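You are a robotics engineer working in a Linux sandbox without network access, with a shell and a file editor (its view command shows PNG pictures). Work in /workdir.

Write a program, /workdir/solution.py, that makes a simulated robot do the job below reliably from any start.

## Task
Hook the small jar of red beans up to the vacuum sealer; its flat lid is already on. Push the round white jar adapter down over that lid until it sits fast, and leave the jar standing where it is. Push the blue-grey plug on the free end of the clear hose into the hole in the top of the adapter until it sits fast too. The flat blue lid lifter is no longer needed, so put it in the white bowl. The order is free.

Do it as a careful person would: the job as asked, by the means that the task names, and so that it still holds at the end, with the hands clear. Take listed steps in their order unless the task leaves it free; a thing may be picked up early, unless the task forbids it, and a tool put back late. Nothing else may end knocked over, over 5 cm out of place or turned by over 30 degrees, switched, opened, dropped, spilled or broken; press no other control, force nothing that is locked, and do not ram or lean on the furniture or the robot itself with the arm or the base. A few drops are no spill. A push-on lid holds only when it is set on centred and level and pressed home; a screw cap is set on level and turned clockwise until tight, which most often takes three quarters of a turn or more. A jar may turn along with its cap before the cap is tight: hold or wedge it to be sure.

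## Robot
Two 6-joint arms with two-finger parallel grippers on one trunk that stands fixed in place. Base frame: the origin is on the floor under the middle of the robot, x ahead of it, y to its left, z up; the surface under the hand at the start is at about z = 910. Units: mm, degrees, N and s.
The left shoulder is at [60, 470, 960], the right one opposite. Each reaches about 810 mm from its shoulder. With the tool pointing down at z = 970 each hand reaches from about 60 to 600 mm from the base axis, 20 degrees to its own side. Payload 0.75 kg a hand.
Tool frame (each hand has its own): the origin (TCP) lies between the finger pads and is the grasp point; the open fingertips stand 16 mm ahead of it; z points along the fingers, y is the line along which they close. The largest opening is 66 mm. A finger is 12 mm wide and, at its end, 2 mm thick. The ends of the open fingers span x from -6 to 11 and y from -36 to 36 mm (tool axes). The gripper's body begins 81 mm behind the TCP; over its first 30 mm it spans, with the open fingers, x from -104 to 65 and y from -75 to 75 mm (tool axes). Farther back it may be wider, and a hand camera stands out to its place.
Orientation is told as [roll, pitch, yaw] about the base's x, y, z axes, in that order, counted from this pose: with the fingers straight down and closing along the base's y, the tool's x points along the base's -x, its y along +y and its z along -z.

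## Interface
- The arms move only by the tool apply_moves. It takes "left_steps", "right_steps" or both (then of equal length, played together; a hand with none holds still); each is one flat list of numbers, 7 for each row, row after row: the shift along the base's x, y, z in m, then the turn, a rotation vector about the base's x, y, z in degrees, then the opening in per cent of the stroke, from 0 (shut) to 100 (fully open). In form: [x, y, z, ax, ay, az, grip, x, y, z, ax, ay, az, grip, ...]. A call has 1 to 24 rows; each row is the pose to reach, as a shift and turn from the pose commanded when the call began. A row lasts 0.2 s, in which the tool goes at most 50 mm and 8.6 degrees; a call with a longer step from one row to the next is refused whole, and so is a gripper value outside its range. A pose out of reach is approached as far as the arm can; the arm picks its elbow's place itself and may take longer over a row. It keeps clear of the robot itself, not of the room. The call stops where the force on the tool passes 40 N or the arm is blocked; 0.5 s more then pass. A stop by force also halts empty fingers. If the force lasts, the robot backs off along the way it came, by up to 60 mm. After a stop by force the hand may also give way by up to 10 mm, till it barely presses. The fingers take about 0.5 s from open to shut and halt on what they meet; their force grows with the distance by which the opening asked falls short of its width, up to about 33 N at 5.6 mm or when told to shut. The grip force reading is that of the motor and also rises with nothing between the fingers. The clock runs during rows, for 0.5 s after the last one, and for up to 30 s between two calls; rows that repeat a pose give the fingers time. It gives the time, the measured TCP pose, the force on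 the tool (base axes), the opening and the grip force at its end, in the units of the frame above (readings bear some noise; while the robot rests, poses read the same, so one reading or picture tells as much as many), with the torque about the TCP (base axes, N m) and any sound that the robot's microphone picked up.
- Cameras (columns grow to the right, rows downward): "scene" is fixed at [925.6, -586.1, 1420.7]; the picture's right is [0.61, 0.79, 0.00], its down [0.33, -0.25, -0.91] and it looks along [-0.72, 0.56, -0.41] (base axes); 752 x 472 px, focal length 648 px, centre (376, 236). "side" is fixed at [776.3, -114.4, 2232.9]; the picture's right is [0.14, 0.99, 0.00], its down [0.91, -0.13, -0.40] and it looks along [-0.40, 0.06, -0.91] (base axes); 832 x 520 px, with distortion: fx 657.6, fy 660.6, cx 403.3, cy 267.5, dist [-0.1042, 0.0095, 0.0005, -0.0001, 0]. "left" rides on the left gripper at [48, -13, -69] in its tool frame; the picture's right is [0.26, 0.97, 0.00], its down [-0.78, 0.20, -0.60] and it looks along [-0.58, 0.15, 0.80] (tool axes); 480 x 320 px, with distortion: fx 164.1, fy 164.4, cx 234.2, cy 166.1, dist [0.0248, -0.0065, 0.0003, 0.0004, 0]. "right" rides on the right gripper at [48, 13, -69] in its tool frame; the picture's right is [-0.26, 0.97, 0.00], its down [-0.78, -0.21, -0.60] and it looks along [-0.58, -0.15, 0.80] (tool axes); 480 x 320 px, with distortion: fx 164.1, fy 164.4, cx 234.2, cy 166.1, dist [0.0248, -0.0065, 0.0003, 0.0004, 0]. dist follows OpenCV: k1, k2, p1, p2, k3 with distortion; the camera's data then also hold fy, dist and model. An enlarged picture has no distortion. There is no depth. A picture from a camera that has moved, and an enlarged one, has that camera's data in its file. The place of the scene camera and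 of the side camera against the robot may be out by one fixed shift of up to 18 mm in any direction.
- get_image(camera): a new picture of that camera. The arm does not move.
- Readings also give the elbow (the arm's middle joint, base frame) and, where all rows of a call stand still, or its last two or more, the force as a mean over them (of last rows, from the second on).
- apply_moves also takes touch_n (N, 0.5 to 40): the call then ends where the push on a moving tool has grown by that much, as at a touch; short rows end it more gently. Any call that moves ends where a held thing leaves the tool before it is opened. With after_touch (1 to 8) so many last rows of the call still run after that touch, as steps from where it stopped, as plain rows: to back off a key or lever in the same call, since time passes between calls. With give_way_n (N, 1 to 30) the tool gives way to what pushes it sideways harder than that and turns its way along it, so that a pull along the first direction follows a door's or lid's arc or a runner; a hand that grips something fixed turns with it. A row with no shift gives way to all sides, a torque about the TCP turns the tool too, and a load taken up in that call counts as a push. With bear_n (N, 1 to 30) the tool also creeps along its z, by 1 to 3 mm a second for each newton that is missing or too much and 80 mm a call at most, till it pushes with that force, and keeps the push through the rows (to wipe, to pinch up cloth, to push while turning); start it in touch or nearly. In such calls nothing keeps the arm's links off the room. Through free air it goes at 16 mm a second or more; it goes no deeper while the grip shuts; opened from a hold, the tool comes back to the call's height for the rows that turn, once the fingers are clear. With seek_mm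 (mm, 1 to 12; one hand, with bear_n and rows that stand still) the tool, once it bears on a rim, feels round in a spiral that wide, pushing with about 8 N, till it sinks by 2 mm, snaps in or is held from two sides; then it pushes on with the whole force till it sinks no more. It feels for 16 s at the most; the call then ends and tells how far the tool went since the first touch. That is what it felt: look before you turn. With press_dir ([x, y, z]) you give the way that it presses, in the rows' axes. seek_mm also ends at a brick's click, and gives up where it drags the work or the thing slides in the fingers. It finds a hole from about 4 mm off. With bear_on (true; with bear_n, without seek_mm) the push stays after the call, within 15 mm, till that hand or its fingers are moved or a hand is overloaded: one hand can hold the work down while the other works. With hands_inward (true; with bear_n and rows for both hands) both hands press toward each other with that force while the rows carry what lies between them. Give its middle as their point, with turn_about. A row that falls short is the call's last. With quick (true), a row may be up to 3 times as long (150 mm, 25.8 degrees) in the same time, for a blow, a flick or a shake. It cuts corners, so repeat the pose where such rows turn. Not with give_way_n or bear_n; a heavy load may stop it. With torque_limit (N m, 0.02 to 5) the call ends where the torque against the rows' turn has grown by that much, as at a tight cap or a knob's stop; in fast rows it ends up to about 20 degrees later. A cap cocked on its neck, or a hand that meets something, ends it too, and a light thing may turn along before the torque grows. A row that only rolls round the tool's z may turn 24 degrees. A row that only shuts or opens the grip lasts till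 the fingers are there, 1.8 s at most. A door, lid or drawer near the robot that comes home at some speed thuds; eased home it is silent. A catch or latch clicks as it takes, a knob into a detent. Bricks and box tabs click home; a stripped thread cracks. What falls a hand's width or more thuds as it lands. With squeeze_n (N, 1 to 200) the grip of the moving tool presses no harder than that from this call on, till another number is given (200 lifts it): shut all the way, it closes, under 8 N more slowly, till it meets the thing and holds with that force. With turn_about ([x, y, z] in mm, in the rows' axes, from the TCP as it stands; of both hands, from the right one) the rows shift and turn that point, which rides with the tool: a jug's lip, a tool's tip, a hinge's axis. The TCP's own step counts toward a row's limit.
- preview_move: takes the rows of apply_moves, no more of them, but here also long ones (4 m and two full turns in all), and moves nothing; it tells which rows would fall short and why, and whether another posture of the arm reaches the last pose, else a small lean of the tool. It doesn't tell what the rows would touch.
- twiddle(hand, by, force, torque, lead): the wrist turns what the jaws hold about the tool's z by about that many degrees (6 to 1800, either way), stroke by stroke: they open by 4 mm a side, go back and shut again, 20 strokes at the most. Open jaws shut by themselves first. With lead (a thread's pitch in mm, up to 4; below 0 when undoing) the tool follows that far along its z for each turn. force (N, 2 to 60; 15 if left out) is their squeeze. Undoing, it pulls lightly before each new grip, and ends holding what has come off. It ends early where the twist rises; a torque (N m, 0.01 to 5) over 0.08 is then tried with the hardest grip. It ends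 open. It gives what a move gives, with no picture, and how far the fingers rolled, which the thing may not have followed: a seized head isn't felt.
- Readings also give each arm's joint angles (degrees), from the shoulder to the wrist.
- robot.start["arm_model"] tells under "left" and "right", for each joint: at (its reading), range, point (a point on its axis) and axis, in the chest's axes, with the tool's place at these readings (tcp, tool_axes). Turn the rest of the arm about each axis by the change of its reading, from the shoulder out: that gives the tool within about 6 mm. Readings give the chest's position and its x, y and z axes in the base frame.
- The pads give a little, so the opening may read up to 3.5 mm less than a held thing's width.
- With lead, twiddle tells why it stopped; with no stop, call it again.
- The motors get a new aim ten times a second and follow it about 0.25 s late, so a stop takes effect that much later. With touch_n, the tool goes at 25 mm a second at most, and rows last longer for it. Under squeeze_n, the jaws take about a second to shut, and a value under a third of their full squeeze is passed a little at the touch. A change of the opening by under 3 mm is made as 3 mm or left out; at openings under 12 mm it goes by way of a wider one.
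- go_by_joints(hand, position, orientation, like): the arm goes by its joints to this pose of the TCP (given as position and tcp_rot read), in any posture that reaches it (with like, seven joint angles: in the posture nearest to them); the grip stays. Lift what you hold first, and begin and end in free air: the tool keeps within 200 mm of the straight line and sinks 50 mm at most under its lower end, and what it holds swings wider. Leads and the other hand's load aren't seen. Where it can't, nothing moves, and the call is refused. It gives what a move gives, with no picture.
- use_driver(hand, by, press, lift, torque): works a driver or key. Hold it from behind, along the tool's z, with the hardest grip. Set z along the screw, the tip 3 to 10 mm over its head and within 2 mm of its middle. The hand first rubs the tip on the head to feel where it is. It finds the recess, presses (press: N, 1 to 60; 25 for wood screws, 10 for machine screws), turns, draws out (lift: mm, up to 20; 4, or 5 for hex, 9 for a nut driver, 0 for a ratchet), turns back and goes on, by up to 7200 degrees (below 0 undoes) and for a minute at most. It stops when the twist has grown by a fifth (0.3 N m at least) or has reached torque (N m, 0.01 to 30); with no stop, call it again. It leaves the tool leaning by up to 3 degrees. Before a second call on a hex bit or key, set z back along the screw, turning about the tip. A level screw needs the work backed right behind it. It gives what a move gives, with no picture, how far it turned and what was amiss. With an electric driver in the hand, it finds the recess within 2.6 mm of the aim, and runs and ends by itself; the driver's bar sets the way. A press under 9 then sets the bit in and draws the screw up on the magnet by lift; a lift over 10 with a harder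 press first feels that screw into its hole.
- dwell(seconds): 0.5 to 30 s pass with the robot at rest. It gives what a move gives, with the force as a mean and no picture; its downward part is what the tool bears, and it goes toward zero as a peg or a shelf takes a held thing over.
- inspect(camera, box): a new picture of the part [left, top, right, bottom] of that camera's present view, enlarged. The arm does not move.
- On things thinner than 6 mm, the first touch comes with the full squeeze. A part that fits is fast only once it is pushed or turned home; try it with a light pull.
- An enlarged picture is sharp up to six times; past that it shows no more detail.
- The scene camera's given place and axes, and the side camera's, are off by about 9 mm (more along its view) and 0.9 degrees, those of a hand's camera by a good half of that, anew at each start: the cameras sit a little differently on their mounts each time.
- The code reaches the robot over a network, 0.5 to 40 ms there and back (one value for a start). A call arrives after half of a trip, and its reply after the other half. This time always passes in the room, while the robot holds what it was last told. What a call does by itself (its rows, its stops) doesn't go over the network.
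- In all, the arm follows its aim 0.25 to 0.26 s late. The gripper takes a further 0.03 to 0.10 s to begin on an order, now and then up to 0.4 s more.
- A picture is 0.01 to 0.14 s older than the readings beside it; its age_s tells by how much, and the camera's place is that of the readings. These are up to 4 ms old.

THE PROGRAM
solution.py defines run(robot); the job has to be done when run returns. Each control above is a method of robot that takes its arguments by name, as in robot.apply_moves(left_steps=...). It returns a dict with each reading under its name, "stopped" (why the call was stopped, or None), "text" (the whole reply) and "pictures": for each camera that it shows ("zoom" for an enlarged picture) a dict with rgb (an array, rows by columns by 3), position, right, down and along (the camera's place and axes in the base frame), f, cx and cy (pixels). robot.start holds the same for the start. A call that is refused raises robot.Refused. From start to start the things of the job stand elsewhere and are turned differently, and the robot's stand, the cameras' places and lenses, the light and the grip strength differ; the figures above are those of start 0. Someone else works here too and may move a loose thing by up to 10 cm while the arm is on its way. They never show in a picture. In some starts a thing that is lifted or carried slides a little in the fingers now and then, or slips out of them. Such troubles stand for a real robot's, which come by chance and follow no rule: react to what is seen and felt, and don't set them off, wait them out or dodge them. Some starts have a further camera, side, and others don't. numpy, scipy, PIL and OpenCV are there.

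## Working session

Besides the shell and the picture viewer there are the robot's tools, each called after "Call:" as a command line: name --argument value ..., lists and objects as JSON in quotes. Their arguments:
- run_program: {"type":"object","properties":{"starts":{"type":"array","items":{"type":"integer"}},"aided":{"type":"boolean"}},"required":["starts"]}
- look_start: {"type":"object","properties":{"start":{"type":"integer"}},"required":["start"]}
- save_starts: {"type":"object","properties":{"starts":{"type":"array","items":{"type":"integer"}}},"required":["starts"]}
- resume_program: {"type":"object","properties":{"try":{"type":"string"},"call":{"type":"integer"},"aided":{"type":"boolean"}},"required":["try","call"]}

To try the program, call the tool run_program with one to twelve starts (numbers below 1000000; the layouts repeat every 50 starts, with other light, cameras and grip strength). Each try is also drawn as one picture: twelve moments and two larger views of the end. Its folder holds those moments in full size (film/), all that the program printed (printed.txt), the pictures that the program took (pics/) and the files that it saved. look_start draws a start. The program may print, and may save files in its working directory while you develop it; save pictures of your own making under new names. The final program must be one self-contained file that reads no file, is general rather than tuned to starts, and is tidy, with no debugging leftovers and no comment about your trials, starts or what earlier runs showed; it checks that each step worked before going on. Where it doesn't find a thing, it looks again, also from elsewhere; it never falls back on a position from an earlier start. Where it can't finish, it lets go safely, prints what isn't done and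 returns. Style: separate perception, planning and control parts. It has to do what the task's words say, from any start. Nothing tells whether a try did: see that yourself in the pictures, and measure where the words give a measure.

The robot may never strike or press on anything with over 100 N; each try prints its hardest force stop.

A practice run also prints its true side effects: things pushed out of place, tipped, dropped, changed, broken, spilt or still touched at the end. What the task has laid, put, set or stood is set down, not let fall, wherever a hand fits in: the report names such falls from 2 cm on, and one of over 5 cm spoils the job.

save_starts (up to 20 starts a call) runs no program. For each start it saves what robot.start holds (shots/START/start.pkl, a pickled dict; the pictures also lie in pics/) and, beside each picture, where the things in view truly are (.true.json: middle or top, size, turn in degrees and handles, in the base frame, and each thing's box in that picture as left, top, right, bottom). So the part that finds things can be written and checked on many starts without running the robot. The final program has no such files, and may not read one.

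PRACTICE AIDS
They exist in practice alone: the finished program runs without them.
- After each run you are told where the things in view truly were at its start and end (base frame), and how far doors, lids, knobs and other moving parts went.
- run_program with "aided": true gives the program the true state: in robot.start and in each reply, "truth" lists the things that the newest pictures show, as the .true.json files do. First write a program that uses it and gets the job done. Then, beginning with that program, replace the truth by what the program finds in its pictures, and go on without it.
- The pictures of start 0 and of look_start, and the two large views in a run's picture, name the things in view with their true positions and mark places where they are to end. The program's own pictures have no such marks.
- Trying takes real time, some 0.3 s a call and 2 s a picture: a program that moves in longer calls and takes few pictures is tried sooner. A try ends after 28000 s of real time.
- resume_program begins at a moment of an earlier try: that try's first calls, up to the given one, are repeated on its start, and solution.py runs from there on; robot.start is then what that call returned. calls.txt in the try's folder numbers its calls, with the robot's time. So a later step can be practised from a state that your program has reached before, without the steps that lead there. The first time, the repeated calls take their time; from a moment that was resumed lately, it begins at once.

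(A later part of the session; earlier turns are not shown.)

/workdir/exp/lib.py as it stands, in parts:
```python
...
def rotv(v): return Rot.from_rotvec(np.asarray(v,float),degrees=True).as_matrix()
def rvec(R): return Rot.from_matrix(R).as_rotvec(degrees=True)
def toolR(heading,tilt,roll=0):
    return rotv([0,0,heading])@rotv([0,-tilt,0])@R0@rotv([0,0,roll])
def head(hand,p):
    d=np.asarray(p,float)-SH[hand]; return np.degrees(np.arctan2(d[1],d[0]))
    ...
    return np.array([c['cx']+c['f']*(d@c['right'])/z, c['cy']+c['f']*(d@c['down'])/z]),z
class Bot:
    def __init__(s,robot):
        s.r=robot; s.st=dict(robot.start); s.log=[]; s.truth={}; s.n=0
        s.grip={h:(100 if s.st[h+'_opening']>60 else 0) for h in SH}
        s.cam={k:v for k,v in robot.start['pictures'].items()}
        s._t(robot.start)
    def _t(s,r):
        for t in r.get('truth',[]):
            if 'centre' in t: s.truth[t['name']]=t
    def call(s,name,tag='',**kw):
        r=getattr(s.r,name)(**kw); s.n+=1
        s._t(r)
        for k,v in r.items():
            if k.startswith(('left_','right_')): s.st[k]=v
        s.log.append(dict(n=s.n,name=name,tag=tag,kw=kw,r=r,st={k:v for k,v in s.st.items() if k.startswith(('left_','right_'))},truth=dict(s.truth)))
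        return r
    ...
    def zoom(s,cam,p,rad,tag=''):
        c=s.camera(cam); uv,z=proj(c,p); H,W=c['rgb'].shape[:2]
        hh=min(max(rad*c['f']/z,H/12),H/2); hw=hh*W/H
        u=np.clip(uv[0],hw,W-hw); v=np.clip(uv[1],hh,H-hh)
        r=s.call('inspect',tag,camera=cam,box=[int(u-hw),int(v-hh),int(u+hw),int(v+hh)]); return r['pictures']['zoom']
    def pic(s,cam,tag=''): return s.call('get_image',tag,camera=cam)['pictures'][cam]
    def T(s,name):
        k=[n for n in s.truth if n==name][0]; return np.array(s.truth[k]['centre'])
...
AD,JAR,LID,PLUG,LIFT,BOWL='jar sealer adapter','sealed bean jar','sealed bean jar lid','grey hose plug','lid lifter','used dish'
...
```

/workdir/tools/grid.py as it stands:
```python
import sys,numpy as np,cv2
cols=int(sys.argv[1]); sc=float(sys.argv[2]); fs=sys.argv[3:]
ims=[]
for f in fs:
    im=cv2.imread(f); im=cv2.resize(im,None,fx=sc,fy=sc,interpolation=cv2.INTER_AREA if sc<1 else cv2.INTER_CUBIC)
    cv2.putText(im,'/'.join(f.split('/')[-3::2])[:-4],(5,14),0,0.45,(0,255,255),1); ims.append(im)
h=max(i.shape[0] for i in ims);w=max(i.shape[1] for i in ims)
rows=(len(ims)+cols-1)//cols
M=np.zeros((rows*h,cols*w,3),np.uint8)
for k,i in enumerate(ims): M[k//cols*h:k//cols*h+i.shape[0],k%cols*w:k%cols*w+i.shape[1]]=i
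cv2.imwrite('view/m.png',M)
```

Call:
run_program --starts '[31]' --aided true

```text
start 31: the program ran to its end; ended at 41 s after 75 calls; force stops 0; side effects: none; picture: runs/005_start31/film.png
truly, at the start (base frame, mm): sealed bean jar middle [375.0, 202.0, 971.0], turned -18.0 degrees; jar sealer adapter middle [367.0, 71.0, 936.0], turned 9.0 degrees; lid lifter middle [434.0, -36.0, 919.0], turned 163.0 degrees; used dish top [440.0, -229.0, 918.0], turned -34.0 degrees; sealed bean jar lid middle [375.0, 202.0, 1032.0], turned -88.0 degrees; grey hose plug middle [442.0, 339.0, 916.0], turned -78.0 degrees; used dish middle [440.0, -229.0, 944.0], turned -34.0 degrees; spare jar lid middle [545.0, -385.0, 912.0], turned -50.0 degrees; empty pint jar middle [590.0, -600.0, 971.0], turned -80.0 degrees; bent used jar lid middle [525.0, -678.0, 914.0], turned 110.0 degrees; clear hose middle [609.0, 290.0, 956.0]; top right unit drawer middle [457.0, -455.0, 781.0], slid to 0.0 (shut 0.0, open 475.0)
truly, at the end (base frame, mm): sealed bean jar middle [375.0, 202.0, 971.0], turned -18.0 degrees; jar sealer adapter middle [367.0, 71.0, 936.0], turned 9.0 degrees; lid lifter middle [434.0, -36.0, 919.0], turned 163.0 degrees; used dish top [440.0, -229.0, 918.0], turned -34.0 degrees; sealed bean jar lid middle [375.0, 202.0, 1032.0], turned -88.0 degrees; grey hose plug middle [442.0, 339.0, 916.0], turned -78.0 degrees; used dish middle [440.0, -229.0, 944.0], turned -34.0 degrees; clear hose middle [609.0, 290.0, 956.0]; spare jar lid middle [545.0, -385.0, 912.0], turned -50.0 degrees; sealer lid middle [720.0, 144.0, 963.0], turned to -0.0 degrees (shut 0.0, open 100.0); empty pint jar middle [590.0, -600.0, 971.0],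 turned -80.0 degrees; sealer lock lever middle [722.0, -82.0, 952.0], turned to 0.0 degrees (shut 0.0, open 75.0); bent used jar lid middle [525.0, -678.0, 914.0], turned 110.0 degrees; top right unit drawer middle [457.0, -455.0, 781.0], slid to 0.0 (shut 0.0, open 475.0); vacuum sealer middle [757.0, 142.0, 944.0], turned -90.0 degrees; orange hose plug middle [730.0, 284.0, 989.0], turned -90.0 degrees
truly, parts that move: top right unit drawer slides from 0 (shut) to 475 (open) mm: 0 at the start, 0 to 0 on the way, 0 at the end; sealer lid turns from 0 (shut) to 100 (open) degrees: -0 at the start, -0 to -0 on the way, -0 at the end; sealer lock lever turns from 0 (shut) to 75 (open) degrees: 0 at the start, 0 to 0 on the way, 0 at the end
0.1 None []
26 [0, 2, 0] t 15.7 [365.8, 74.9, 993.0] [0.1, -28.7, -52.1] F [9.2, -14.0, 2.8] op 66.0 0.0 None []
28 [0, -2, 0] t 16.7 [365.8, 75.0, 993.0] [0.1, -28.7, -52.1] F [5.0, -7.0, -0.6] op 66.0 0.0 None []
30 [0, -2, 0] t 17.7 [365.8, 75.0, 993.1] [0.1, -28.7, -52.0] F [0.1, 1.9, -2.9] op 66.0 0.1 None []
32 [0, -2, 0] t 18.7 [365.5, 73.5, 994.7] [0.1, -28.9, -52.0] F [-4.8, 9.0, -5.7] op 66.0 0.1 None []
34 [0, 0, -2] t 19.7 [365.8, 73.0, 995.2] [0.1, -29.1, -52.0] F [-2.5, 3.3, -0.8] op 66.0 0.0 None []
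36 [0, 0, -2] t 20.7 [366.1, 72.3, 995.7] [0.1, -29.3, -52.0] F [-3.1, 3.8, 0.8] op 66.0 0.1 None []
38 [0, 0, -2] t 21.7 [366.6, 71.2, 996.2] [0.1, -29.8, -52.0] F [1.4, -1.3, 4.0] op 66.0 0.0 None []
40 [0, 0, 2] t 22.7 [366.4, 71.4, 996.1] [0.1, -29.7, -52.0] F [-2.5, 3.1, -2.1] op 66.0 0.0 None []
42 [0, 0, 2] t 23.7 [366.0, 71.9, 995.6] [0.1, -29.4, -52.0] F [-5.5, 7.2, -4.4] op 66.0 0.1 None []
44 [0, 0, 2] t 24.7 [365.6, 72.4, 995.5] [0.1, -29.1, -52.0] F [-6.6, 7.7, -5.1] op 66.0 0.1 None []
46 [20, 0, 0] t 25.7 [383.9, 72.4, 1000.2] [0.1, -29.7, -52.2] F [-11.9, 13.0, -4.7] op 66.0 0.0 None []
48 [-40, 0, 0] t 26.9 [348.7, 68.8, 990.2] [0.2, -28.4, -52.1] F [11.7, -14.4, 2.4] op 66.0 0.0 None []
50 [20, 0, 0] t 27.9 [364.9, 71.9, 1000.2] [0.1, -29.7, -52.1] F [-11.1, 12.1, -4.8] op 66.0 0.1 None []
52 [0, 20, 0] t 28.9 [367.7, 87.6, 990.8] [0.1, -28.4, -52.2] F [10.7, -15.8, 1.9] op 66.0 0.0 None []
54 [0, -40, 0] t 30.1 [365.7, 53.1, 1000.6] [0.1, -29.7, -52.0] F [-9.0, 14.3, -6.1] op 66.0 0.1 None []
56 [0, 20, 0] t 31.1 [366.8, 67.7, 989.3] [0.2, -28.3, -52.2] F [10.6, -16.7, 2.0] op 66.0 0.1 None []
58 [0, 0, 30] t 32.1 [365.0, 70.2, 1013.0] [0.2, -27.8, -52.1] F [-0.8, 0.5, -8.8] op 66.0 0.1 None []
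60 [0, 0, -30] t 33.1 [365.3, 70.0, 997.3] [0.1, -29.2, -52.1] F [7.4, -9.7, 4.6] op 66.0 0.1 None []
62 above3 err [  1.7   1.  -15.3] t 34.1 [366.1, 71.0, 986.0] [0.0, -30.3, -52.6] F [4.8, -8.3, 4.8] op 66.0 0.0 None []
63 above3 err [ 0.9  0.  -4. ] t 35.1 [367.3, 70.9, 985.3] [0.0, -30.7, -52.6] F [2.7, -4.2, 5.6] op 66.0 0.0 None []
64 above3 err [-0.3  0.1 -3.3] t 36.0 [367.7, 72.4, 982.9] [0.0, -30.2, -52.2] F [0.7, -0.2, 4.2] op 66.0 0.1 None []
69 grip t 37.6 [366.5, 73.5, 980.0] [-0.1, -29.4, -52.1] F [-3.7, 5.3, 0.4] op 33.0 0.0 None []
71 grip t 39.0 [366.5, 73.3, 980.1] [-0.2, -29.5, -52.1] F [-4.0, 5.1, 1.4] op 0.0 25.8 None []
74 grip t 41.0 [366.6, 73.5, 979.9] [-0.1, -29.4, -52.2] F [2.2, -1.1, 1.5] op 66.0 0.1 None []
```

```bash
cd /workdir; head -14 runs/005_start31/printed.txt; ls runs/005_start31/pics | grep png | tr '\n' ' '; P=runs/005_start31/pics; python3 tools/grid.py 4 0.9 $P/00[1-9]*.png $P/06[5-9]*png $P/07*png
```

```text
1 above err [  87.6 -147.4 -107.5] t 2.6 [365.7, 72.9, 1060.3] [-0.7, -30.2, -52.4] F [1.4, -2.7, 6.8] op 66.0 0.1 None []
2 above err [ 1.3 -1.9 -3.3] t 3.5 [367.1, 71.9, 1055.9] [0.0, -29.8, -52.2] F [0.4, 2.4, 4.0] op 66.0 0.0 None []
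3 above err [-0.1 -0.9  1.1] t 4.5 [366.2, 70.9, 1054.2] [-0.3, -29.6, -52.6] F [-7.3, 7.5, -3.6] op 66.0 0.0 None []
6 above2 err [  0.8   0.1 -47.2] t 5.8 [368.1, 70.7, 1011.3] [0.2, -30.3, -52.7] F [3.3, -2.9, 7.1] op 66.0 0.0 None []
7 above2 err [-1.1  0.3 -4.3] t 6.7 [367.6, 71.0, 1006.7] [0.4, -30.3, -52.2] F [3.1, -2.3, 7.1] op 66.0 0.0 None []
10 [2, 0, 0] t 7.8 [367.4, 70.8, 1004.4] [0.2, -30.1, -52.2] F [-5.1, 5.1, 0.4] op 66.0 0.0 None []
12 [2, 0, 0] t 8.8 [367.6, 70.7, 1003.0] [0.1, -29.9, -52.1] F [-6.6, 7.7, -2.2] op 66.0 0.1 None []
14 [2, 0, 0] t 9.8 [370.2, 72.0, 1001.3] [0.1, -29.7, -52.2] F [-11.1, 12.6, -5.2] op 66.0 0.0 None []
16 [-2, 0, 0] t 10.8 [370.3, 71.9, 1001.4] [0.1, -29.7, -52.2] F [-3.1, 4.9, 0.2] op 66.0 0.1 None []
18 [-2, 0, 0] t 11.8 [369.7, 71.5, 1001.3] [0.1, -29.7, -52.0] F [2.3, -3.0, 2.8] op 66.0 0.1 None []
20 [-2, 0, 0] t 12.8 [367.2, 70.7, 1000.1] [0.1, -29.5, -52.0] F [8.1, -7.2, 5.4] op 66.0 0.1 None []
22 [0, 2, 0] t 13.8 [366.3, 71.8, 997.5] [0.1, -29.1, -52.0] F [7.8, -10.2, 3.8] op 66.0 0.1 None []
24 [0, 2, 0] t 14.8 [366.8, 72.8, 996.6] [0.1, -29.1, -52.1] F [7.6, -11.7, 3.3] op 66.0 0.1 None []
26 [0, 2, 0] t 15.7 [365.8, 74.9, 993.0] [0.1, -28.7, -52.1] F [9.2, -14.0, 2.8] op 66.0 0.0 None []
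000_left.png 000_right.png 000_scene.png 000_side.png 004_left.png 005_zoom.png 009_zoom.png 010_zoom.png 012_zoom.png 014_zoom.png 016_zoom.png 018_zoom.png 021_zoom.png 023_zoom.png 025_zoom.png 027_zoom.png 029_zoom.png 032_zoom.png 034_zoom.png 036_zoom.png 038_zoom.png 040_zoom.png 042_zoom.png 045_zoom.png 047_zoom.png 049_zoom.png 051_zoom.png 054_zoom.png 056_zoom.png 058_zoom.png 060_zoom.png 062_zoom.png 065_zoom.png 067_zoom.png 071_left.png 072_zoom.png 073_zoom.png 074_zoom.png 077_zoom.png 079_zoom.png 080_left.png 082_zoom.png 
```

View /workdir/view/m.png

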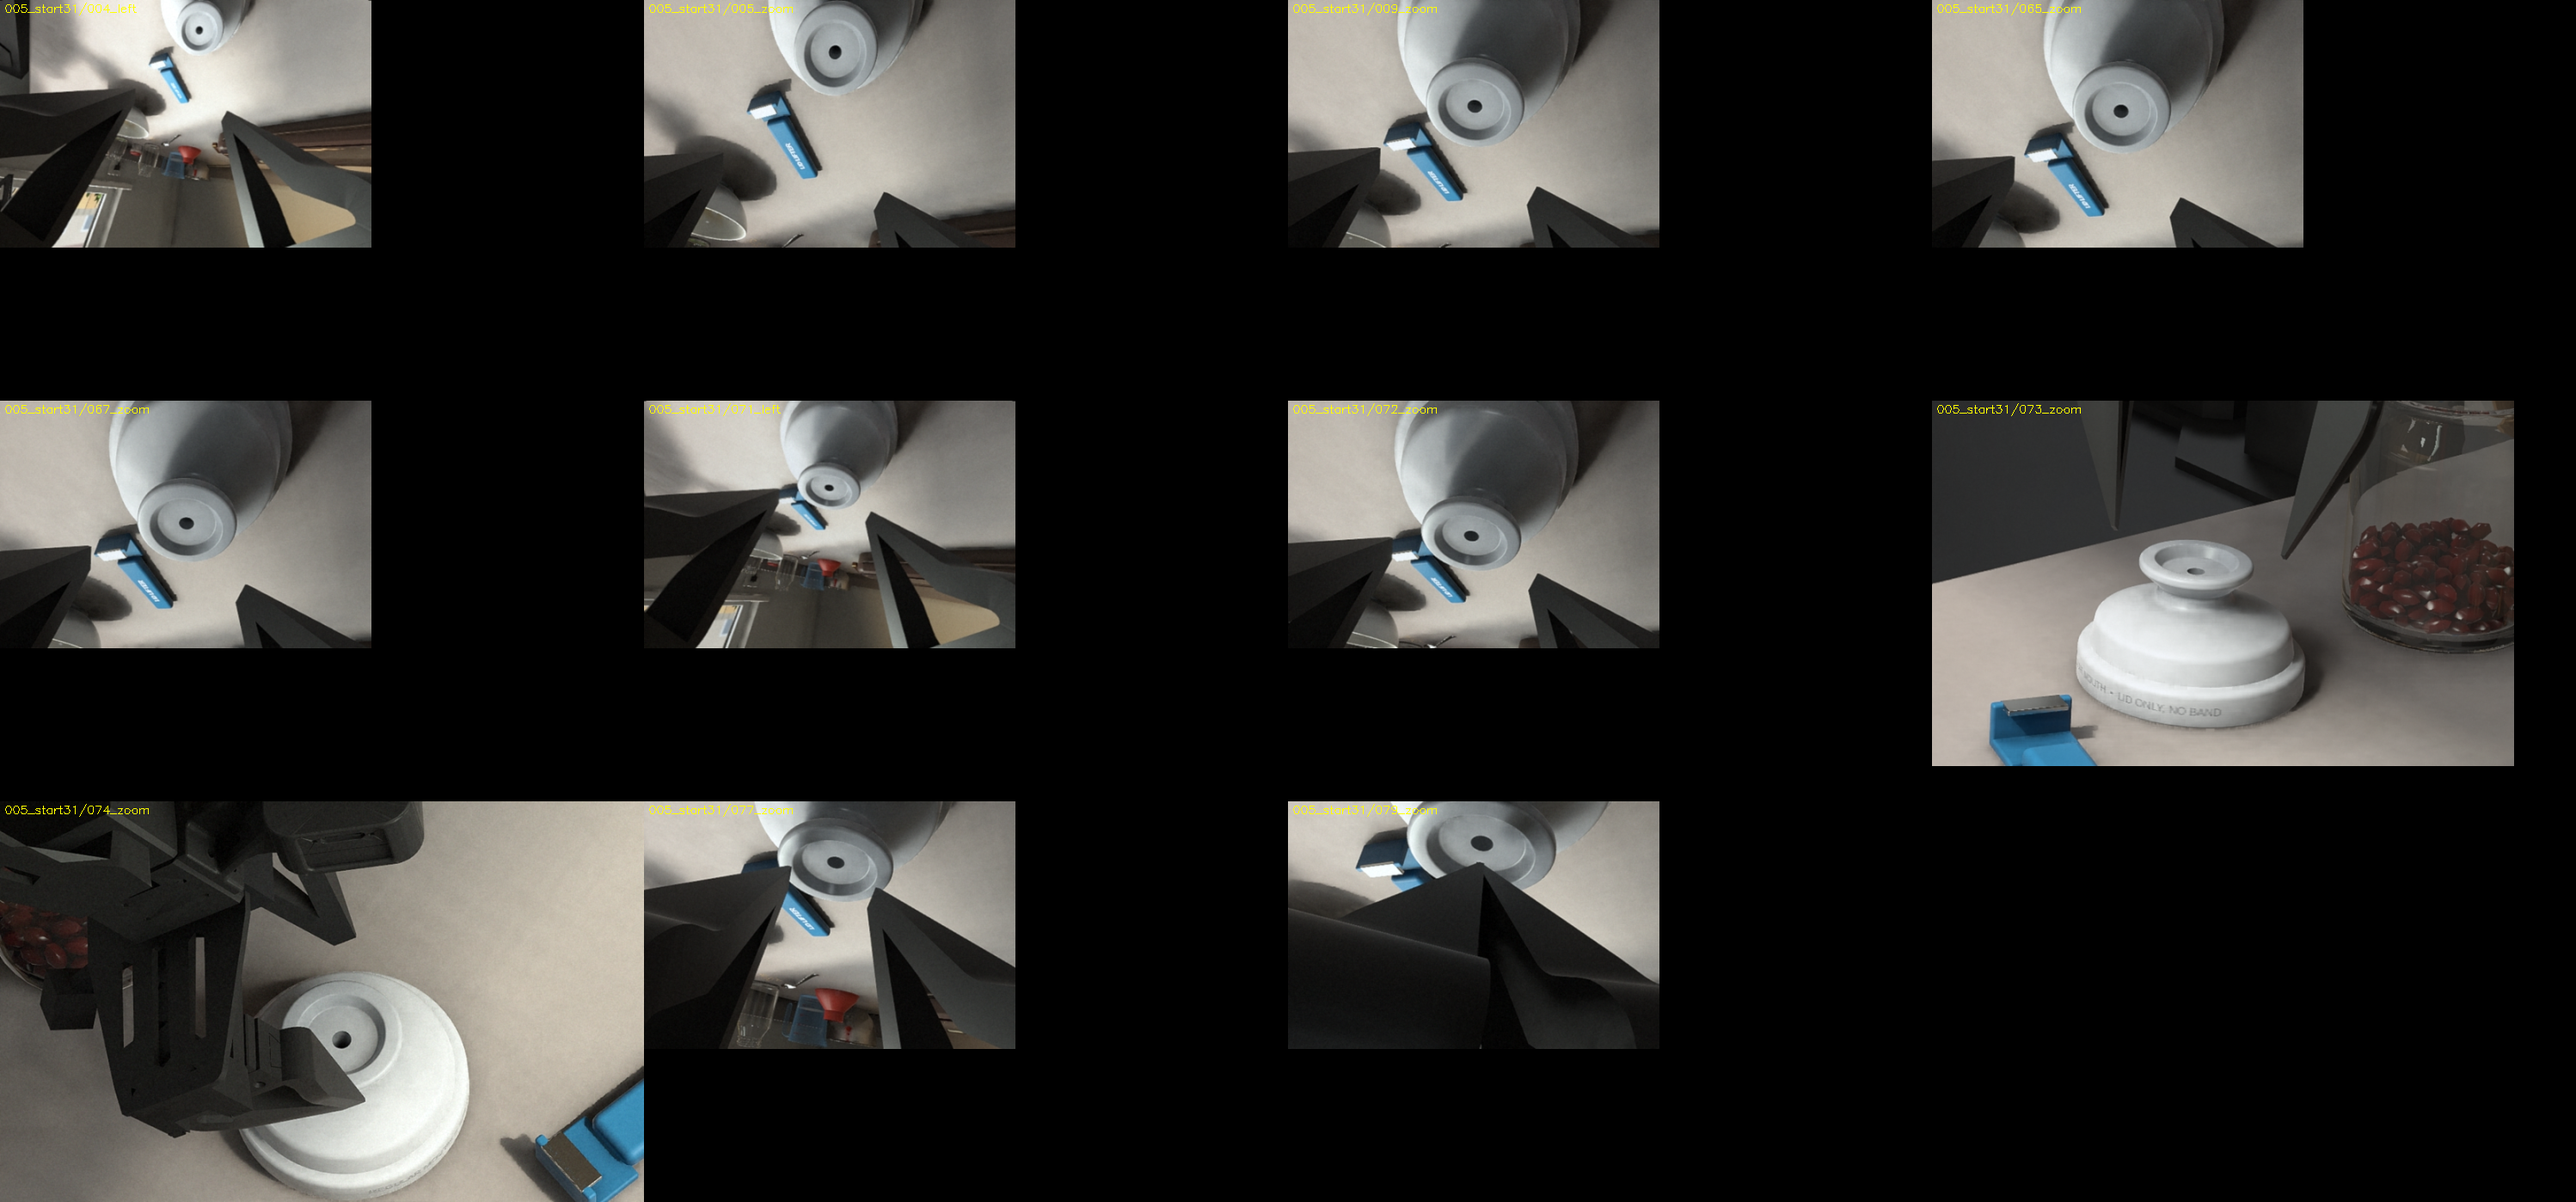

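```bash
cd /workdir; cat > tools/kin.py <<'E'
import numpy as np
from scipy.spatial.transform import Rotation as Rot
R0=np.diag([-1.,1,-1])
IDX=[0,1,3,4,5,6]
class Kin:
    def __init__(s,m,chest=(0,0,960.)):
        s.at=np.array(m['at'])[IDX]; s.pt=np.array(m['point'])[IDX]+chest; s.ax=np.array(m['axis'])[IDX]; s.ax/=np.linalg.norm(s.ax,axis=1)[:,None]
        s.p=np.array(m['tcp'])+chest; s.R=Rot.from_matrix(np.array(m['tool_axes']).T).as_matrix()
    def fk(s,q):
        R=np.eye(3); t=np.zeros(3); A=[];P=[]
        for a,p,d in zip(s.ax,s.pt,np.radians(q-s.at)):
            A.append(R@a); P.append(R@p+t)
            Q=Rot.from_rotvec(a*d).as_matrix(); t=t+R@(p-Q@p); R=R@Q
        p=R@s.p+t; A=np.array(A);P=np.array(P)
        J=np.vstack([np.cross(A,p-P).T,A.T])
        return p,R@s.R,J
    def ik(s,p,R,q):
        q=np.array(q,float)
        for i in range(8):
            a,B,J=s.fk(q); e=np.r_[p-a,Rot.from_matrix(R@B.T).as_rotvec()]
            q+=np.degrees(np.linalg.solve(J,e))
        return q
def pose(st,h): return np.array(st[h+'_position']),Rot.from_euler('xyz',st[h+'_tcp_rot'],degrees=True).as_matrix()@R0
E
cat > /tmp/a.py <<'E'
import sys,pickle; sys.path.insert(0,'tools')
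from kin import *
np.set_printoptions(precision=2,suppress=True,linewidth=200,floatmode='fixed')
S=pickle.load(open('shots/31/start.pkl','rb')); K=Kin(S['arm_model']['left']); h='left'
L=pickle.load(open('runs/005_start31/log.pkl','rb'))
pc,Rc=pose(S,h)
for e in L:
    if e['name']!='apply_moves': continue
    row=np.array(e['kw'][h+'_steps'][-7:]); pc=pc+row[:3]*1000; Rc=Rot.from_rotvec(row[3:6],degrees=True).as_matrix()@Rc
    st=e['st']; qr=np.array(st[h+'_joint angles'])[IDX]; p,R=pose(st,h)
    q=K.ik(p,R,qr); qc=K.ik(pc,Rc,qr); J=K.fk(q)[2]; J[:3]/=1000
    tau=J.T@np.r_[st[h+'_ft_force'],st[h+'_wrist_torque']]
    print('%2d'%e['n'],'q',q,'e',qc-q,'tau',tau)
print(q-qr)
E
python3 /tmp/a.py
```

```text
 1 q [52.07  8.10 84.89  1.03 56.86 -0.90] e [ 0.36  0.59 -0.24 -1.04 -0.17  0.86] tau [ 0.27 -2.79 -2.96  0.05 -0.88 -0.03]
 2 q [52.39  8.70 84.80 -0.12 56.75  0.18] e [ 0.39  0.61 -0.40 -0.92 -0.20  0.63] tau [-0.90 -1.90 -1.01 -0.23  0.16  0.03]
 3 q [52.34  8.88 84.81  0.51 56.76 -0.56] e [ 0.48  0.42 -0.55 -1.44 -0.27  1.15] tau [ 0.60  0.73  3.34  0.12  2.06 -0.02]
 6 q [52.36  9.87 91.97 -0.04 47.90 -0.32] e [ 0.55  0.56 -0.01 -1.61 -0.63  1.74] tau [-0.44 -2.98 -3.43 -0.07 -1.08  0.04]
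 7 q [52.61  9.96 92.75 -0.84 47.04  0.88] e [ 0.36  0.63 -0.27 -0.78 -0.14  0.83] tau [-0.56 -3.03 -3.30 -0.09 -0.98  0.06]
10 q [52.55 10.16 92.86 -0.52 46.93  0.61] e [ 0.20  0.66 -0.69 -0.94  0.05  0.80] tau [ 0.43 -0.66  1.42  0.08  1.05  0.00]
12 q [52.52 10.35 92.80 -0.42 47.00  0.60] e [ 0.01  0.69 -0.94 -0.89  0.07  0.51] tau [ 0.29  0.54  3.17  0.02  1.84 -0.05]
14 q [52.09 10.63 92.68 -0.07 47.04 -0.11] e [ 0.22  0.64 -1.14 -1.09  0.11  0.91] tau [ 0.48  1.71  5.88  0.05  3.20 -0.03]
16 q [52.09 10.65 92.63 -0.06 47.07 -0.11] e [ 0.44  0.39 -0.78 -1.25  0.00  1.22] tau [-0.30 -0.33  1.33 -0.06  0.99  0.02]
18 q [52.24 10.64 92.66 -0.30 47.04  0.36] e [ 0.52  0.17 -0.49 -1.17 -0.06  1.05] tau [ 0.01 -1.11 -1.87  0.10 -0.79  0.05]
20 q [52.58 10.63 92.85 -0.53 47.07  0.82] e [ 0.39 -0.04 -0.37 -1.09 -0.17  0.89] tau [-1.02 -1.95 -4.36 -0.26 -2.04  0.02]
22 q [52.59 10.68 93.16 -0.53 47.11  0.82] e [ 0.22 -0.38 -0.27 -0.98 -0.33  0.66] tau [ 0.01 -1.08 -4.29  0.02 -2.26  0.02]
24 q [52.42 10.63 93.40 -0.36 46.92  0.47] e [ 0.21 -0.62 -0.11 -1.04 -0.25  0.79] tau [ 0.55 -0.80 -4.37  0.09 -2.40 -0.02]
26 q [52.35 10.57 94.06 -0.31 46.72  0.38] e [ 0.11 -0.86 -0.37 -0.97 -0.16  0.65] tau [ 0.67 -0.52 -4.94  0.10 -2.87 -0.06]
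28 q [52.34 10.56 94.08 -0.30 46.71  0.37] e [ 0.29 -0.55 -0.79 -1.09 -0.04  0.89] tau [ 0.17  0.85 -1.66  0.02 -1.18 -0.02]
30 q [52.37 10.55 94.06 -0.38 46.73  0.53] e [ 0.44 -0.25 -1.18 -1.12  0.05  0.95] tau [-0.58  1.50  1.58 -0.10  0.63  0.01]
32 q [52.53 10.56 93.80 -0.49 46.79  0.75] e [ 0.45  0.03 -1.32 -1.13  0.12  0.96] tau [-0.85  2.28  4.49 -0.15  2.09  0.04]
34 q [52.54 10.55 93.78 -0.50 46.61  0.77] e [ 0.44  0.13 -1.04 -1.13 -0.07  0.96] tau [-0.03  0.59  1.67  0.02  1.13  0.02]
36 q [52.57 10.57 93.73 -0.53 46.45  0.81] e [ 0.41  0.20 -0.71 -1.11 -0.27  0.93] tau [ 0.04 -0.20  1.28  0.04  1.15  0.03]
38 q [52.61 10.52 93.86 -0.57 45.86  0.87] e [ 0.37  0.34 -0.58 -1.09 -0.04  0.88] tau [-0.15 -1.62 -1.70  0.04 -0.40  0.04]
40 q [52.61 10.52 93.85 -0.57 45.98  0.87] e [ 0.36  0.24 -0.83 -1.07  0.21  0.86] tau [0.06 0.61 1.50 0.06 0.59 0.02]
42 q [52.61 10.57 93.78 -0.56 46.30  0.87] e [ 0.36  0.11 -1.03 -1.07  0.24  0.85] tau [ 0.03  1.58  3.66  0.02  1.71 -0.02]
44 q [52.62 10.60 93.65 -0.55 46.69  0.86] e [ 0.36 -0.01 -1.18 -1.07  0.21  0.85] tau [ 0.28  1.90  4.20  0.07  1.97 -0.02]
46 q [50.56 12.20 90.69  0.96 47.47 -2.13] e [ 0.23  0.69 -1.44 -1.08  0.34  0.92] tau [ 0.51  1.36  5.73  0.05  3.18 -0.03]
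48 q [54.88  9.90 95.45 -2.10 46.36  3.84] e [ 0.42 -1.46 -0.02 -1.15 -0.16  1.02] tau [-0.57 -0.30 -5.31 -0.15 -3.14  0.05]
50 q [52.72 10.09 93.63 -0.56 46.62  0.87] e [ 0.26  0.50 -1.16 -1.06  0.28  0.84] tau [ 0.74  1.44  5.56  0.21  3.00 -0.01]
52 q [50.99  9.22 96.25  0.66 46.17 -1.57] e [ 0.22 -1.53  0.17 -1.07 -0.36  0.93] tau [ 0.72  0.01 -5.23  0.17 -3.16  0.00]
54 q [54.21 12.96 89.53 -1.61 47.89  2.95] e [ 0.40  0.64 -1.30 -1.07  0.31  0.86] tau [-0.61  2.20  6.14 -0.09  3.26  0.01]
56 q [52.88 12.10 92.51 -0.72 47.14  1.03] e [ 0.10 -1.51 -0.04 -0.91 -0.24  0.68] tau [ 0.84 -0.07 -5.37  0.16 -3.30 -0.02]
58 q [52.89 10.80 89.53 -0.73 51.92  1.09] e [ 0.09 -1.24 -1.46 -0.77  0.42  0.42] tau [0.15 4.11 3.35 0.04 0.71 0.00]
60 q [52.83 10.79 93.07 -0.63 46.99  1.01] e [ 0.15 -0.20 -0.60 -0.99 -0.09  0.70] tau [-0.02 -1.52 -4.46 -0.06 -2.24 -0.01]
62 q [52.49 10.78 95.70  0.08 43.26 -0.21] e [ 0.09  0.21 -0.48 -1.14 -0.32  0.95] tau [ 0.64 -1.82 -3.97  0.10 -1.78 -0.05]
63 q [52.36 10.78 95.98  0.18 42.59 -0.39] e [ 0.16  0.66 -0.69 -1.33  0.15  1.31] tau [ 0.20 -2.34 -3.11 -0.02 -1.07 -0.03]
64 q [52.28 10.96 96.02 -0.07 42.86  0.07] e [ 0.30  0.92 -0.96 -1.25  0.35  1.18] tau [-0.20 -2.11 -1.79  0.02 -0.53  0.03]
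69 q [52.30 11.19 96.00  0.00 43.45  0.12] e [ 0.29  0.69 -0.94 -1.32 -0.24  1.13] tau [-0.18 -0.05  1.82 -0.11  1.37 -0.02]
71 q [52.26 11.17 96.05  0.17 43.32 -0.03] e [ 0.32  0.71 -0.98 -1.49 -0.11  1.28] tau [-0.01 -0.56  1.43 -0.01  1.26  0.01]
74 q [52.26 11.21 96.00  0.10 43.43 -0.07] e [ 0.32  0.67 -0.94 -1.42 -0.22  1.32] tau [-0.53 -0.35 -0.80 -0.08 -0.17  0.03]
[-0.04  0.01 -0.00  0.10  0.03 -0.07]
```

```bash
cd /workdir; cat > /tmp/a.py <<'E'
import sys,pickle; sys.path.insert(0,'tools')
from kin import *
np.set_printoptions(precision=2,suppress=True,linewidth=200,floatmode='fixed')
S=pickle.load(open('shots/31/start.pkl','rb')); K=Kin(S['arm_model']['left']); h='left'
L=pickle.load(open('runs/005_start31/log.pkl','rb'))
print(S['left_position'],S['left_tcp_rot'])
pc,Rc=pose(S,h); Rc=R0.copy()
E=[];W=[];Js=[]
for e in L:
    if e['name']!='apply_moves': continue
    row=np.array(e['kw'][h+'_steps'][-7:]); pc=pc+row[:3]*1000; Rc=Rot.from_rotvec(row[3:6],degrees=True).as_matrix()@Rc
    st=e['st']; qr=np.array(st[h+'_joint angles'])[IDX]; p,R=pose(st,h)
    q=K.ik(p,R,qr); qc=K.ik(pc,Rc,qr); J=K.fk(q)[2]; J[:3]/=1000
    E.append(qc-q); W.append(np.r_[st[h+'_ft_force'],st[h+'_wrist_torque']]); Js.append(J)
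E=np.array(E);W=np.array(W);Js=np.array(Js)
print(E[[0,1,2,10,20,25,26,27]]); print(W[[0,1,2,10,20,25,26,27]])
X=np.c_[E,np.ones(len(E))][3:]
c,res,*_=np.linalg.lstsq(X,W[3:],rcond=None); print(c.T, np.std(X@c-W[3:],axis=0))
J=Js[15]; print('pinv force only\n',np.linalg.pinv(J[:3].T)); print('full\n',np.linalg.inv(J.T))
E
python3 /tmp/a.py
```

```text
[279.4, 218.4, 1164.5] [0.6, 0.4, 0.0]
[[ 0.06  0.37  0.20 -0.13 -0.77  0.10]
 [ 0.10  0.38  0.05 -0.03 -0.82 -0.11]
 [ 0.19  0.19 -0.11 -0.54 -0.89  0.40]
 [ 0.10 -0.23  0.04 -0.08 -0.80 -0.05]
 [ 0.07  0.05 -0.42 -0.05 -0.42 -0.10]
 [-0.03  0.30 -0.75 -0.05 -0.35 -0.10]
 [-0.09 -1.71  0.55  0.00 -0.94 -0.08]
 [ 0.12  0.42 -0.86 -0.12 -0.36 -0.02]]
[[  1.40  -2.70   6.80   0.29   0.15   0.00]
 [  0.40   2.40   4.00   0.17   0.22   0.00]
 [ -7.30   7.50  -3.60  -0.03  -0.12   0.02]
 [  8.10  -7.20   5.40   0.24   0.25   0.00]
 [ -2.50   3.10  -2.10  -0.27  -0.15  -0.01]
 [-11.10  12.10  -4.80  -0.24  -0.20  -0.01]
 [ 10.70 -15.80   1.90   0.34   0.15   0.05]
 [ -9.00  14.30  -6.10  -0.24  -0.13  -0.01]]
[[ -3.98  -3.59   9.44  -5.78  -1.30  -1.34   1.45]
 [ 13.61   4.91 -12.87   7.73   0.48   0.84  -2.98]
 [ -3.43   2.65   8.86  -0.40  -1.03   1.52   3.01]
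 [ -0.47  -0.02   0.07   0.04  -0.65   0.16  -0.31]
 [  0.23   0.00   0.09   0.02  -0.44   0.00  -0.19]
 [ -0.05  -0.01  -0.01   0.12  -0.04   0.10  -0.01]] [2.98 3.27 1.82 0.11 0.10 0.02]
pinv force only
 [[-1.46  1.30 -1.36 -0.43 -1.30  0.00]
 [-1.12 -1.68  1.75 -0.32  1.68 -0.00]
 [ 0.00 -1.73 -0.42 -0.00  0.27 -0.00]]
full
 [[-1.96  1.95 -2.71  1.30  0.75 -2.61]
 [-1.51 -2.52  3.51  0.99 -1.00 -2.00]
 [ 0.00 -0.83 -2.29  0.02  3.12 -0.03]
 [ 0.26  0.38 -0.79 -0.90  1.20  0.55]
 [-0.34  0.29 -0.61  1.19  0.93 -0.74]
 [ 0.24  0.00 -0.00 -0.81  0.01  1.64]]
```

```bash
cd /workdir; python3 - <<'E'
s=open('exp/lib.py').read()
k=open('tools/kin.py').read()
k=k[k.index('IDX='):k.index('def pose')]
s=s.replace('class Bot:',k+'''
class Arm:
    def __init__(s,b,h):
        s.b=b; s.h=h; s.K=Kin(b.r.start['arm_model'][h]); s.pc,s.Rc=b.pose(h)
        s.half=np.array([.17,1.0,.72,.12,.33,.12]); s.mid=np.zeros(6)
    def q(s):
        p,R=s.b.pose(s.h); return s.K.ik(p,R,np.array(s.b.st[s.h+'_joint angles'])[IDX])
    def send(s,poses,tag='',**kw):
        rows=[]; lp,lR=s.pc,s.Rc; full=[]
        for p,R in poses:
            n=int(np.ceil(max(np.linalg.norm(p-lp)/48,np.linalg.norm(rvec(R@lR.T))/8.3,1e-6)))
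            for k in range(1,n+1): full.append((lp+(p-lp)*k/n,rotv(rvec(R@lR.T)*k/n)@lR))
            lp,lR=p,R
        for i in range(0,len(full),24):
            part=full[i:i+24]
            rows=[float(x) for p,R in part for x in [*((p-s.pc)/1000),*rvec(R@s.Rc.T),s.b.grip[s.h]]]
            r=s.b.call('apply_moves',tag,**{s.h+'_steps':rows},**kw); s.pc,s.Rc=part[-1]
            s.b.log[-1]['cmd']=(s.pc,s.Rc)
            if r['stopped']: break
        return r
    def glide(s,p,R=None,mm=30,deg=6,tag='',relax=False,**kw):
        p0,R0_=s.b.pose(s.h); R=R0_ if R is None else R; p=np.asarray(p,float)
        dr=rvec(R@R0_.T); n=int(np.ceil(max(np.linalg.norm(p-p0)/mm,np.linalg.norm(dr)/deg,1)))
        q0=q=s.q(); poses=[]; side=np.zeros(6)
        for k in range(1,n+1):
            qn=s.K.ik(p0+(p-p0)*k/n,rotv(dr*k/n)@R0_,q); d=qn-q; q=qn
            side=np.where(abs(d)>0.015,np.sign(d),side)
            poses.append(s.K.fk(q+s.mid+side*s.half)[:2])
        poses+=[poses[-1]]*2
        r=s.send(poses,tag,**kw)
        qa=s.q(); e=s.K.ik(s.pc,s.Rc,qa)-qa
        moved=(qa-q0)*side>0.03
        late=(q-qa)*side>0.0
        if not r['stopped']: s.mid=np.where(moved|late,e-side*s.half,s.mid)
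        s.b.log[-1]['dbg']=(side,e,qa-q0,q-q0)
        print(s.b.n,tag,'err',np.round(s.b.pose(s.h)[0]-p,1),np.round(rvec(s.b.pose(s.h)[1]@R.T),1),'side',side,'e',np.round(e,2),r['stopped'])
        return r
    def goto(s,p,R=None,tol=0.7,it=4,**kw):
        R=s.b.pose(s.h)[1] if R is None else R
        for i in range(it):
            r=s.glide(p,R,**kw); a,A=s.b.pose(s.h)
            if r['stopped'] or (np.linalg.norm(a-p)<tol and np.linalg.norm(rvec(A@R.T))<0.7): break
        return r
class Bot:''')
open('exp/lib.py','w').write(s)
E
cat > exp/e2.py <<'E'
def main(b):
    h='left'; a=Arm(b,h); A=b.T(AD); K=np.array([A[0],A[1],957.])
    hd=head(h,A); R=toolR(hd,40); f=rotv([0,0,hd])@[1,0,0]
    a.goto(K+[0,0,150],R,tag='above')
    a.goto(K+[0,0,40],R,tag='above2'); P=K+[0,0,40]
    for d in ([2,0,0],[2,0,0],[-2,0,0],[0,2,0],[0,2,0],[0,-2,0],[0,0,-2],[0,0,-2],[0,0,2],[0,0,2],[1,1,0],[-1,0,1],[0,-1,-1],[10,0,0],[0,10,0],[0,0,10],[-10,0,0],[0,-10,0],[0,0,-10]):
        P=P+d; a.glide(P,R,tag=str(d))
    R=toolR(hd,62)
    a.goto(K-f*35+[0,0,40],R,tag='low'); b.zoom(h,A,62,'ad')
    a.goto(K-f*35+[0,0,8],R,tag='low'); b.zoom(h,A,62,'ad'); b.zoom(h,K,30,'knob'); b.pic(h)
    a.goto(K+[0,0,60],toolR(hd,10),tag='top'); b.zoom(h,A,62,'ad'); b.zoom(h,K,30,'knob')
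    a.goto(K+[0,0,170],toolR(hd,30),tag='top')
    J=b.T(LID); hd=head(h,J); f=rotv([0,0,hd])@[1,0,0]
    a.goto(J+[0,0,90],toolR(hd,30),tag='jar'); b.zoom(h,J,50,'lid'); b.pic(h)
    a.goto(J+[0,0,70]-f*30,toolR(hd,40),tag='jar'); b.zoom(h,J,50,'lid'); b.pic(h)
    a.goto(J+[0,0,90],toolR(hd,30),tag='jar')
    G=b.T(PLUG)
    a.goto(G+[0,0,200],toolR(-40,0),tag='plug')
    a.goto(G+[0,0,60],toolR(-78,0),tag='plug'); b.zoom(h,G,25,'plug'); b.pic(h)
    a.goto(G+[0,0,25],toolR(-78,0),tag='plug'); b.zoom(h,G,25,'plug')
    a.goto(G+[0,0,25],toolR(12,0),tag='plug'); b.zoom(h,G,25,'plug')
    a.goto(G+[0,0,25],toolR(12,40),tag='plug'); b.zoom(h,G,25,'plug')
    b.zoom('side',G,30,'plug'); b.zoom('scene',G,30,'plug')
    print(' '*1500)
E
cat exp/lib.py exp/e2.py > solution.py
```

```text
(no output)
```

Call:
run_program --starts '[5]' --aided true

```text
start 5: the program ran to its end; ended at 110 s after 86 calls; force stops 6, the hardest at 48 N; side effects: adapter tipped; adapter is still touched; picture: runs/006_start5/film.png
truly, at the start (base frame, mm): sealed bean jar middle [375.0, 210.0, 971.0], turned -28.0 degrees; jar sealer adapter middle [370.0, 73.0, 936.0], turned -85.0 degrees; lid lifter middle [264.0, -21.0, 919.0], turned 94.0 degrees; used dish top [483.0, -141.0, 918.0], turned 147.0 degrees; sealed bean jar lid middle [375.0, 210.0, 1032.0], turned -97.0 degrees; grey hose plug middle [442.0, 339.0, 916.0], turned -78.0 degrees; spare jar lid middle [545.0, -385.0, 912.0], turned -50.0 degrees; empty pint jar middle [590.0, -600.0, 971.0], turned -80.0 degrees; bent used jar lid middle [525.0, -678.0, 914.0], turned 110.0 degrees; clear hose middle [609.0, 290.0, 956.0]; top right unit drawer middle [457.0, -455.0, 781.0], slid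 to 0.0 (shut 0.0, open 475.0); used dish middle [483.0, -141.0, 944.0], turned 147.0 degrees
truly, at the end (base frame, mm): sealed bean jar middle [358.0, 349.0, 971.0], turned 2.0 degrees; jar sealer adapter middle [180.0, 93.0, 882.0], turned -114.0 degrees; lid lifter middle [264.0, -21.0, 919.0], turned 94.0 degrees; used dish top [485.0, -143.0, 918.0], turned 148.0 degrees; sealed bean jar lid middle [358.0, 349.0, 1032.0], turned -66.0 degrees; grey hose plug middle [442.0, 339.0, 916.0], turned -81.0 degrees; clear hose middle [609.0, 290.0, 956.0]; orange hose plug middle [730.0, 284.0, 989.0], turned -90.0 degrees; spare jar lid middle [545.0, -385.0, 912.0], turned -50.0 degrees; sealer lid middle [720.0, 144.0, 963.0], turned to -0.0 degrees (shut 0.0, open 100.0); empty pint jar middle [590.0, -600.0, 971.0], turned -80.0 degrees; screw band middle [685.0, 472.0, 919.0], turned -90.0 degrees; flat jar lid middle [685.0, 472.0, 912.0], turned 70.0 degrees; bent used jar lid middle [525.0, -678.0, 914.0], turned 110.0 degrees; used dish middle [485.0, -143.0, 944.0], turned 148.0 degrees; top right unit drawer middle [457.0, -455.0, 781.0], slid to 0.0 (shut 0.0, open 475.0)
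truly, parts that move: top right unit drawer slides from 0 (shut) to 475 (open) mm: 0 at the start, 0 to 0 on the way, 0 at the end; sealer lid turns from 0 (shut) to 100 (open) degrees: -0 at the start, -0 to -0 on the way, -0 at the end; sealer lock lever turns from 0 (shut) to 75 (open) degrees: 0 at the start, 0 to 0 on the way, -0 at the end; stop button slides from 0 (shut) to 2 (open) mm: -0 at the start, -0 to -0 on the way, -0 at the end; seal button slides from 0 (shut) to 2 (open) mm: -0 at the start, -0 to -0 on the way, -0 at the end; vacuum button slides from 0 (shut) to 2 (open) mm: -0 at the start, -0 to -0 on the way, -0 at the end; dehydrator timer dial turns from 0 (shut) to 270 (open) degrees: 0 at the start, 0 to 0 on the way, 0 at the end; dehydrator door turns from 0 (shut) to 192 (open) degrees: 192 at the start, 192 to 192 on the way, 192 at the end
-43.1  30.3] side [ 1.  1. -1. -1.  1. -1.] e [-236.71 -794.44   79.52  168.31  105.94 -286.8 ] None
78 plug err [  55.  -135.1   38.7] [ 3.3 17.2  2.6] side [-1.  1. -1. -1.  1. -1.] e [  -52.35 -1952.88  4139.1    361.94 -1533.13  -482.8 ] None
79 plug err [  55.7 -136.7   39.3] [ 2.9 17.   2.2] side [-1.  1. -1. -1.  1. -1.] e [  189.89 -2508.63  4589.13  -681.93 -2054.12  -725.83] None
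81 plug err [-195.8 -173.1    6.9] [  43.8   65.2 -159.9] side [-1. -1.  1. -1. -1.  1.] e [   14.62  -495.58   742.36  5459.66    32.46 -5840.2 ] stopped in row 15 (left hand): the force on the tool passed its limit at 45 N (the readings are from after the stop); the commanded pose is now the measured one
83 plug err [-72.1 -96.3  50. ] [-136.6  -17.2   84.1] side [-1.  1. -1.  1. -1. -1.] e [-342.4  -344.88  454.36  106.41  181.68  458.93] stopped in row 9 (left hand): the force on the tool passed its limit at 40 N (the readings are from after the stop); the commanded pose is now the measured one
```

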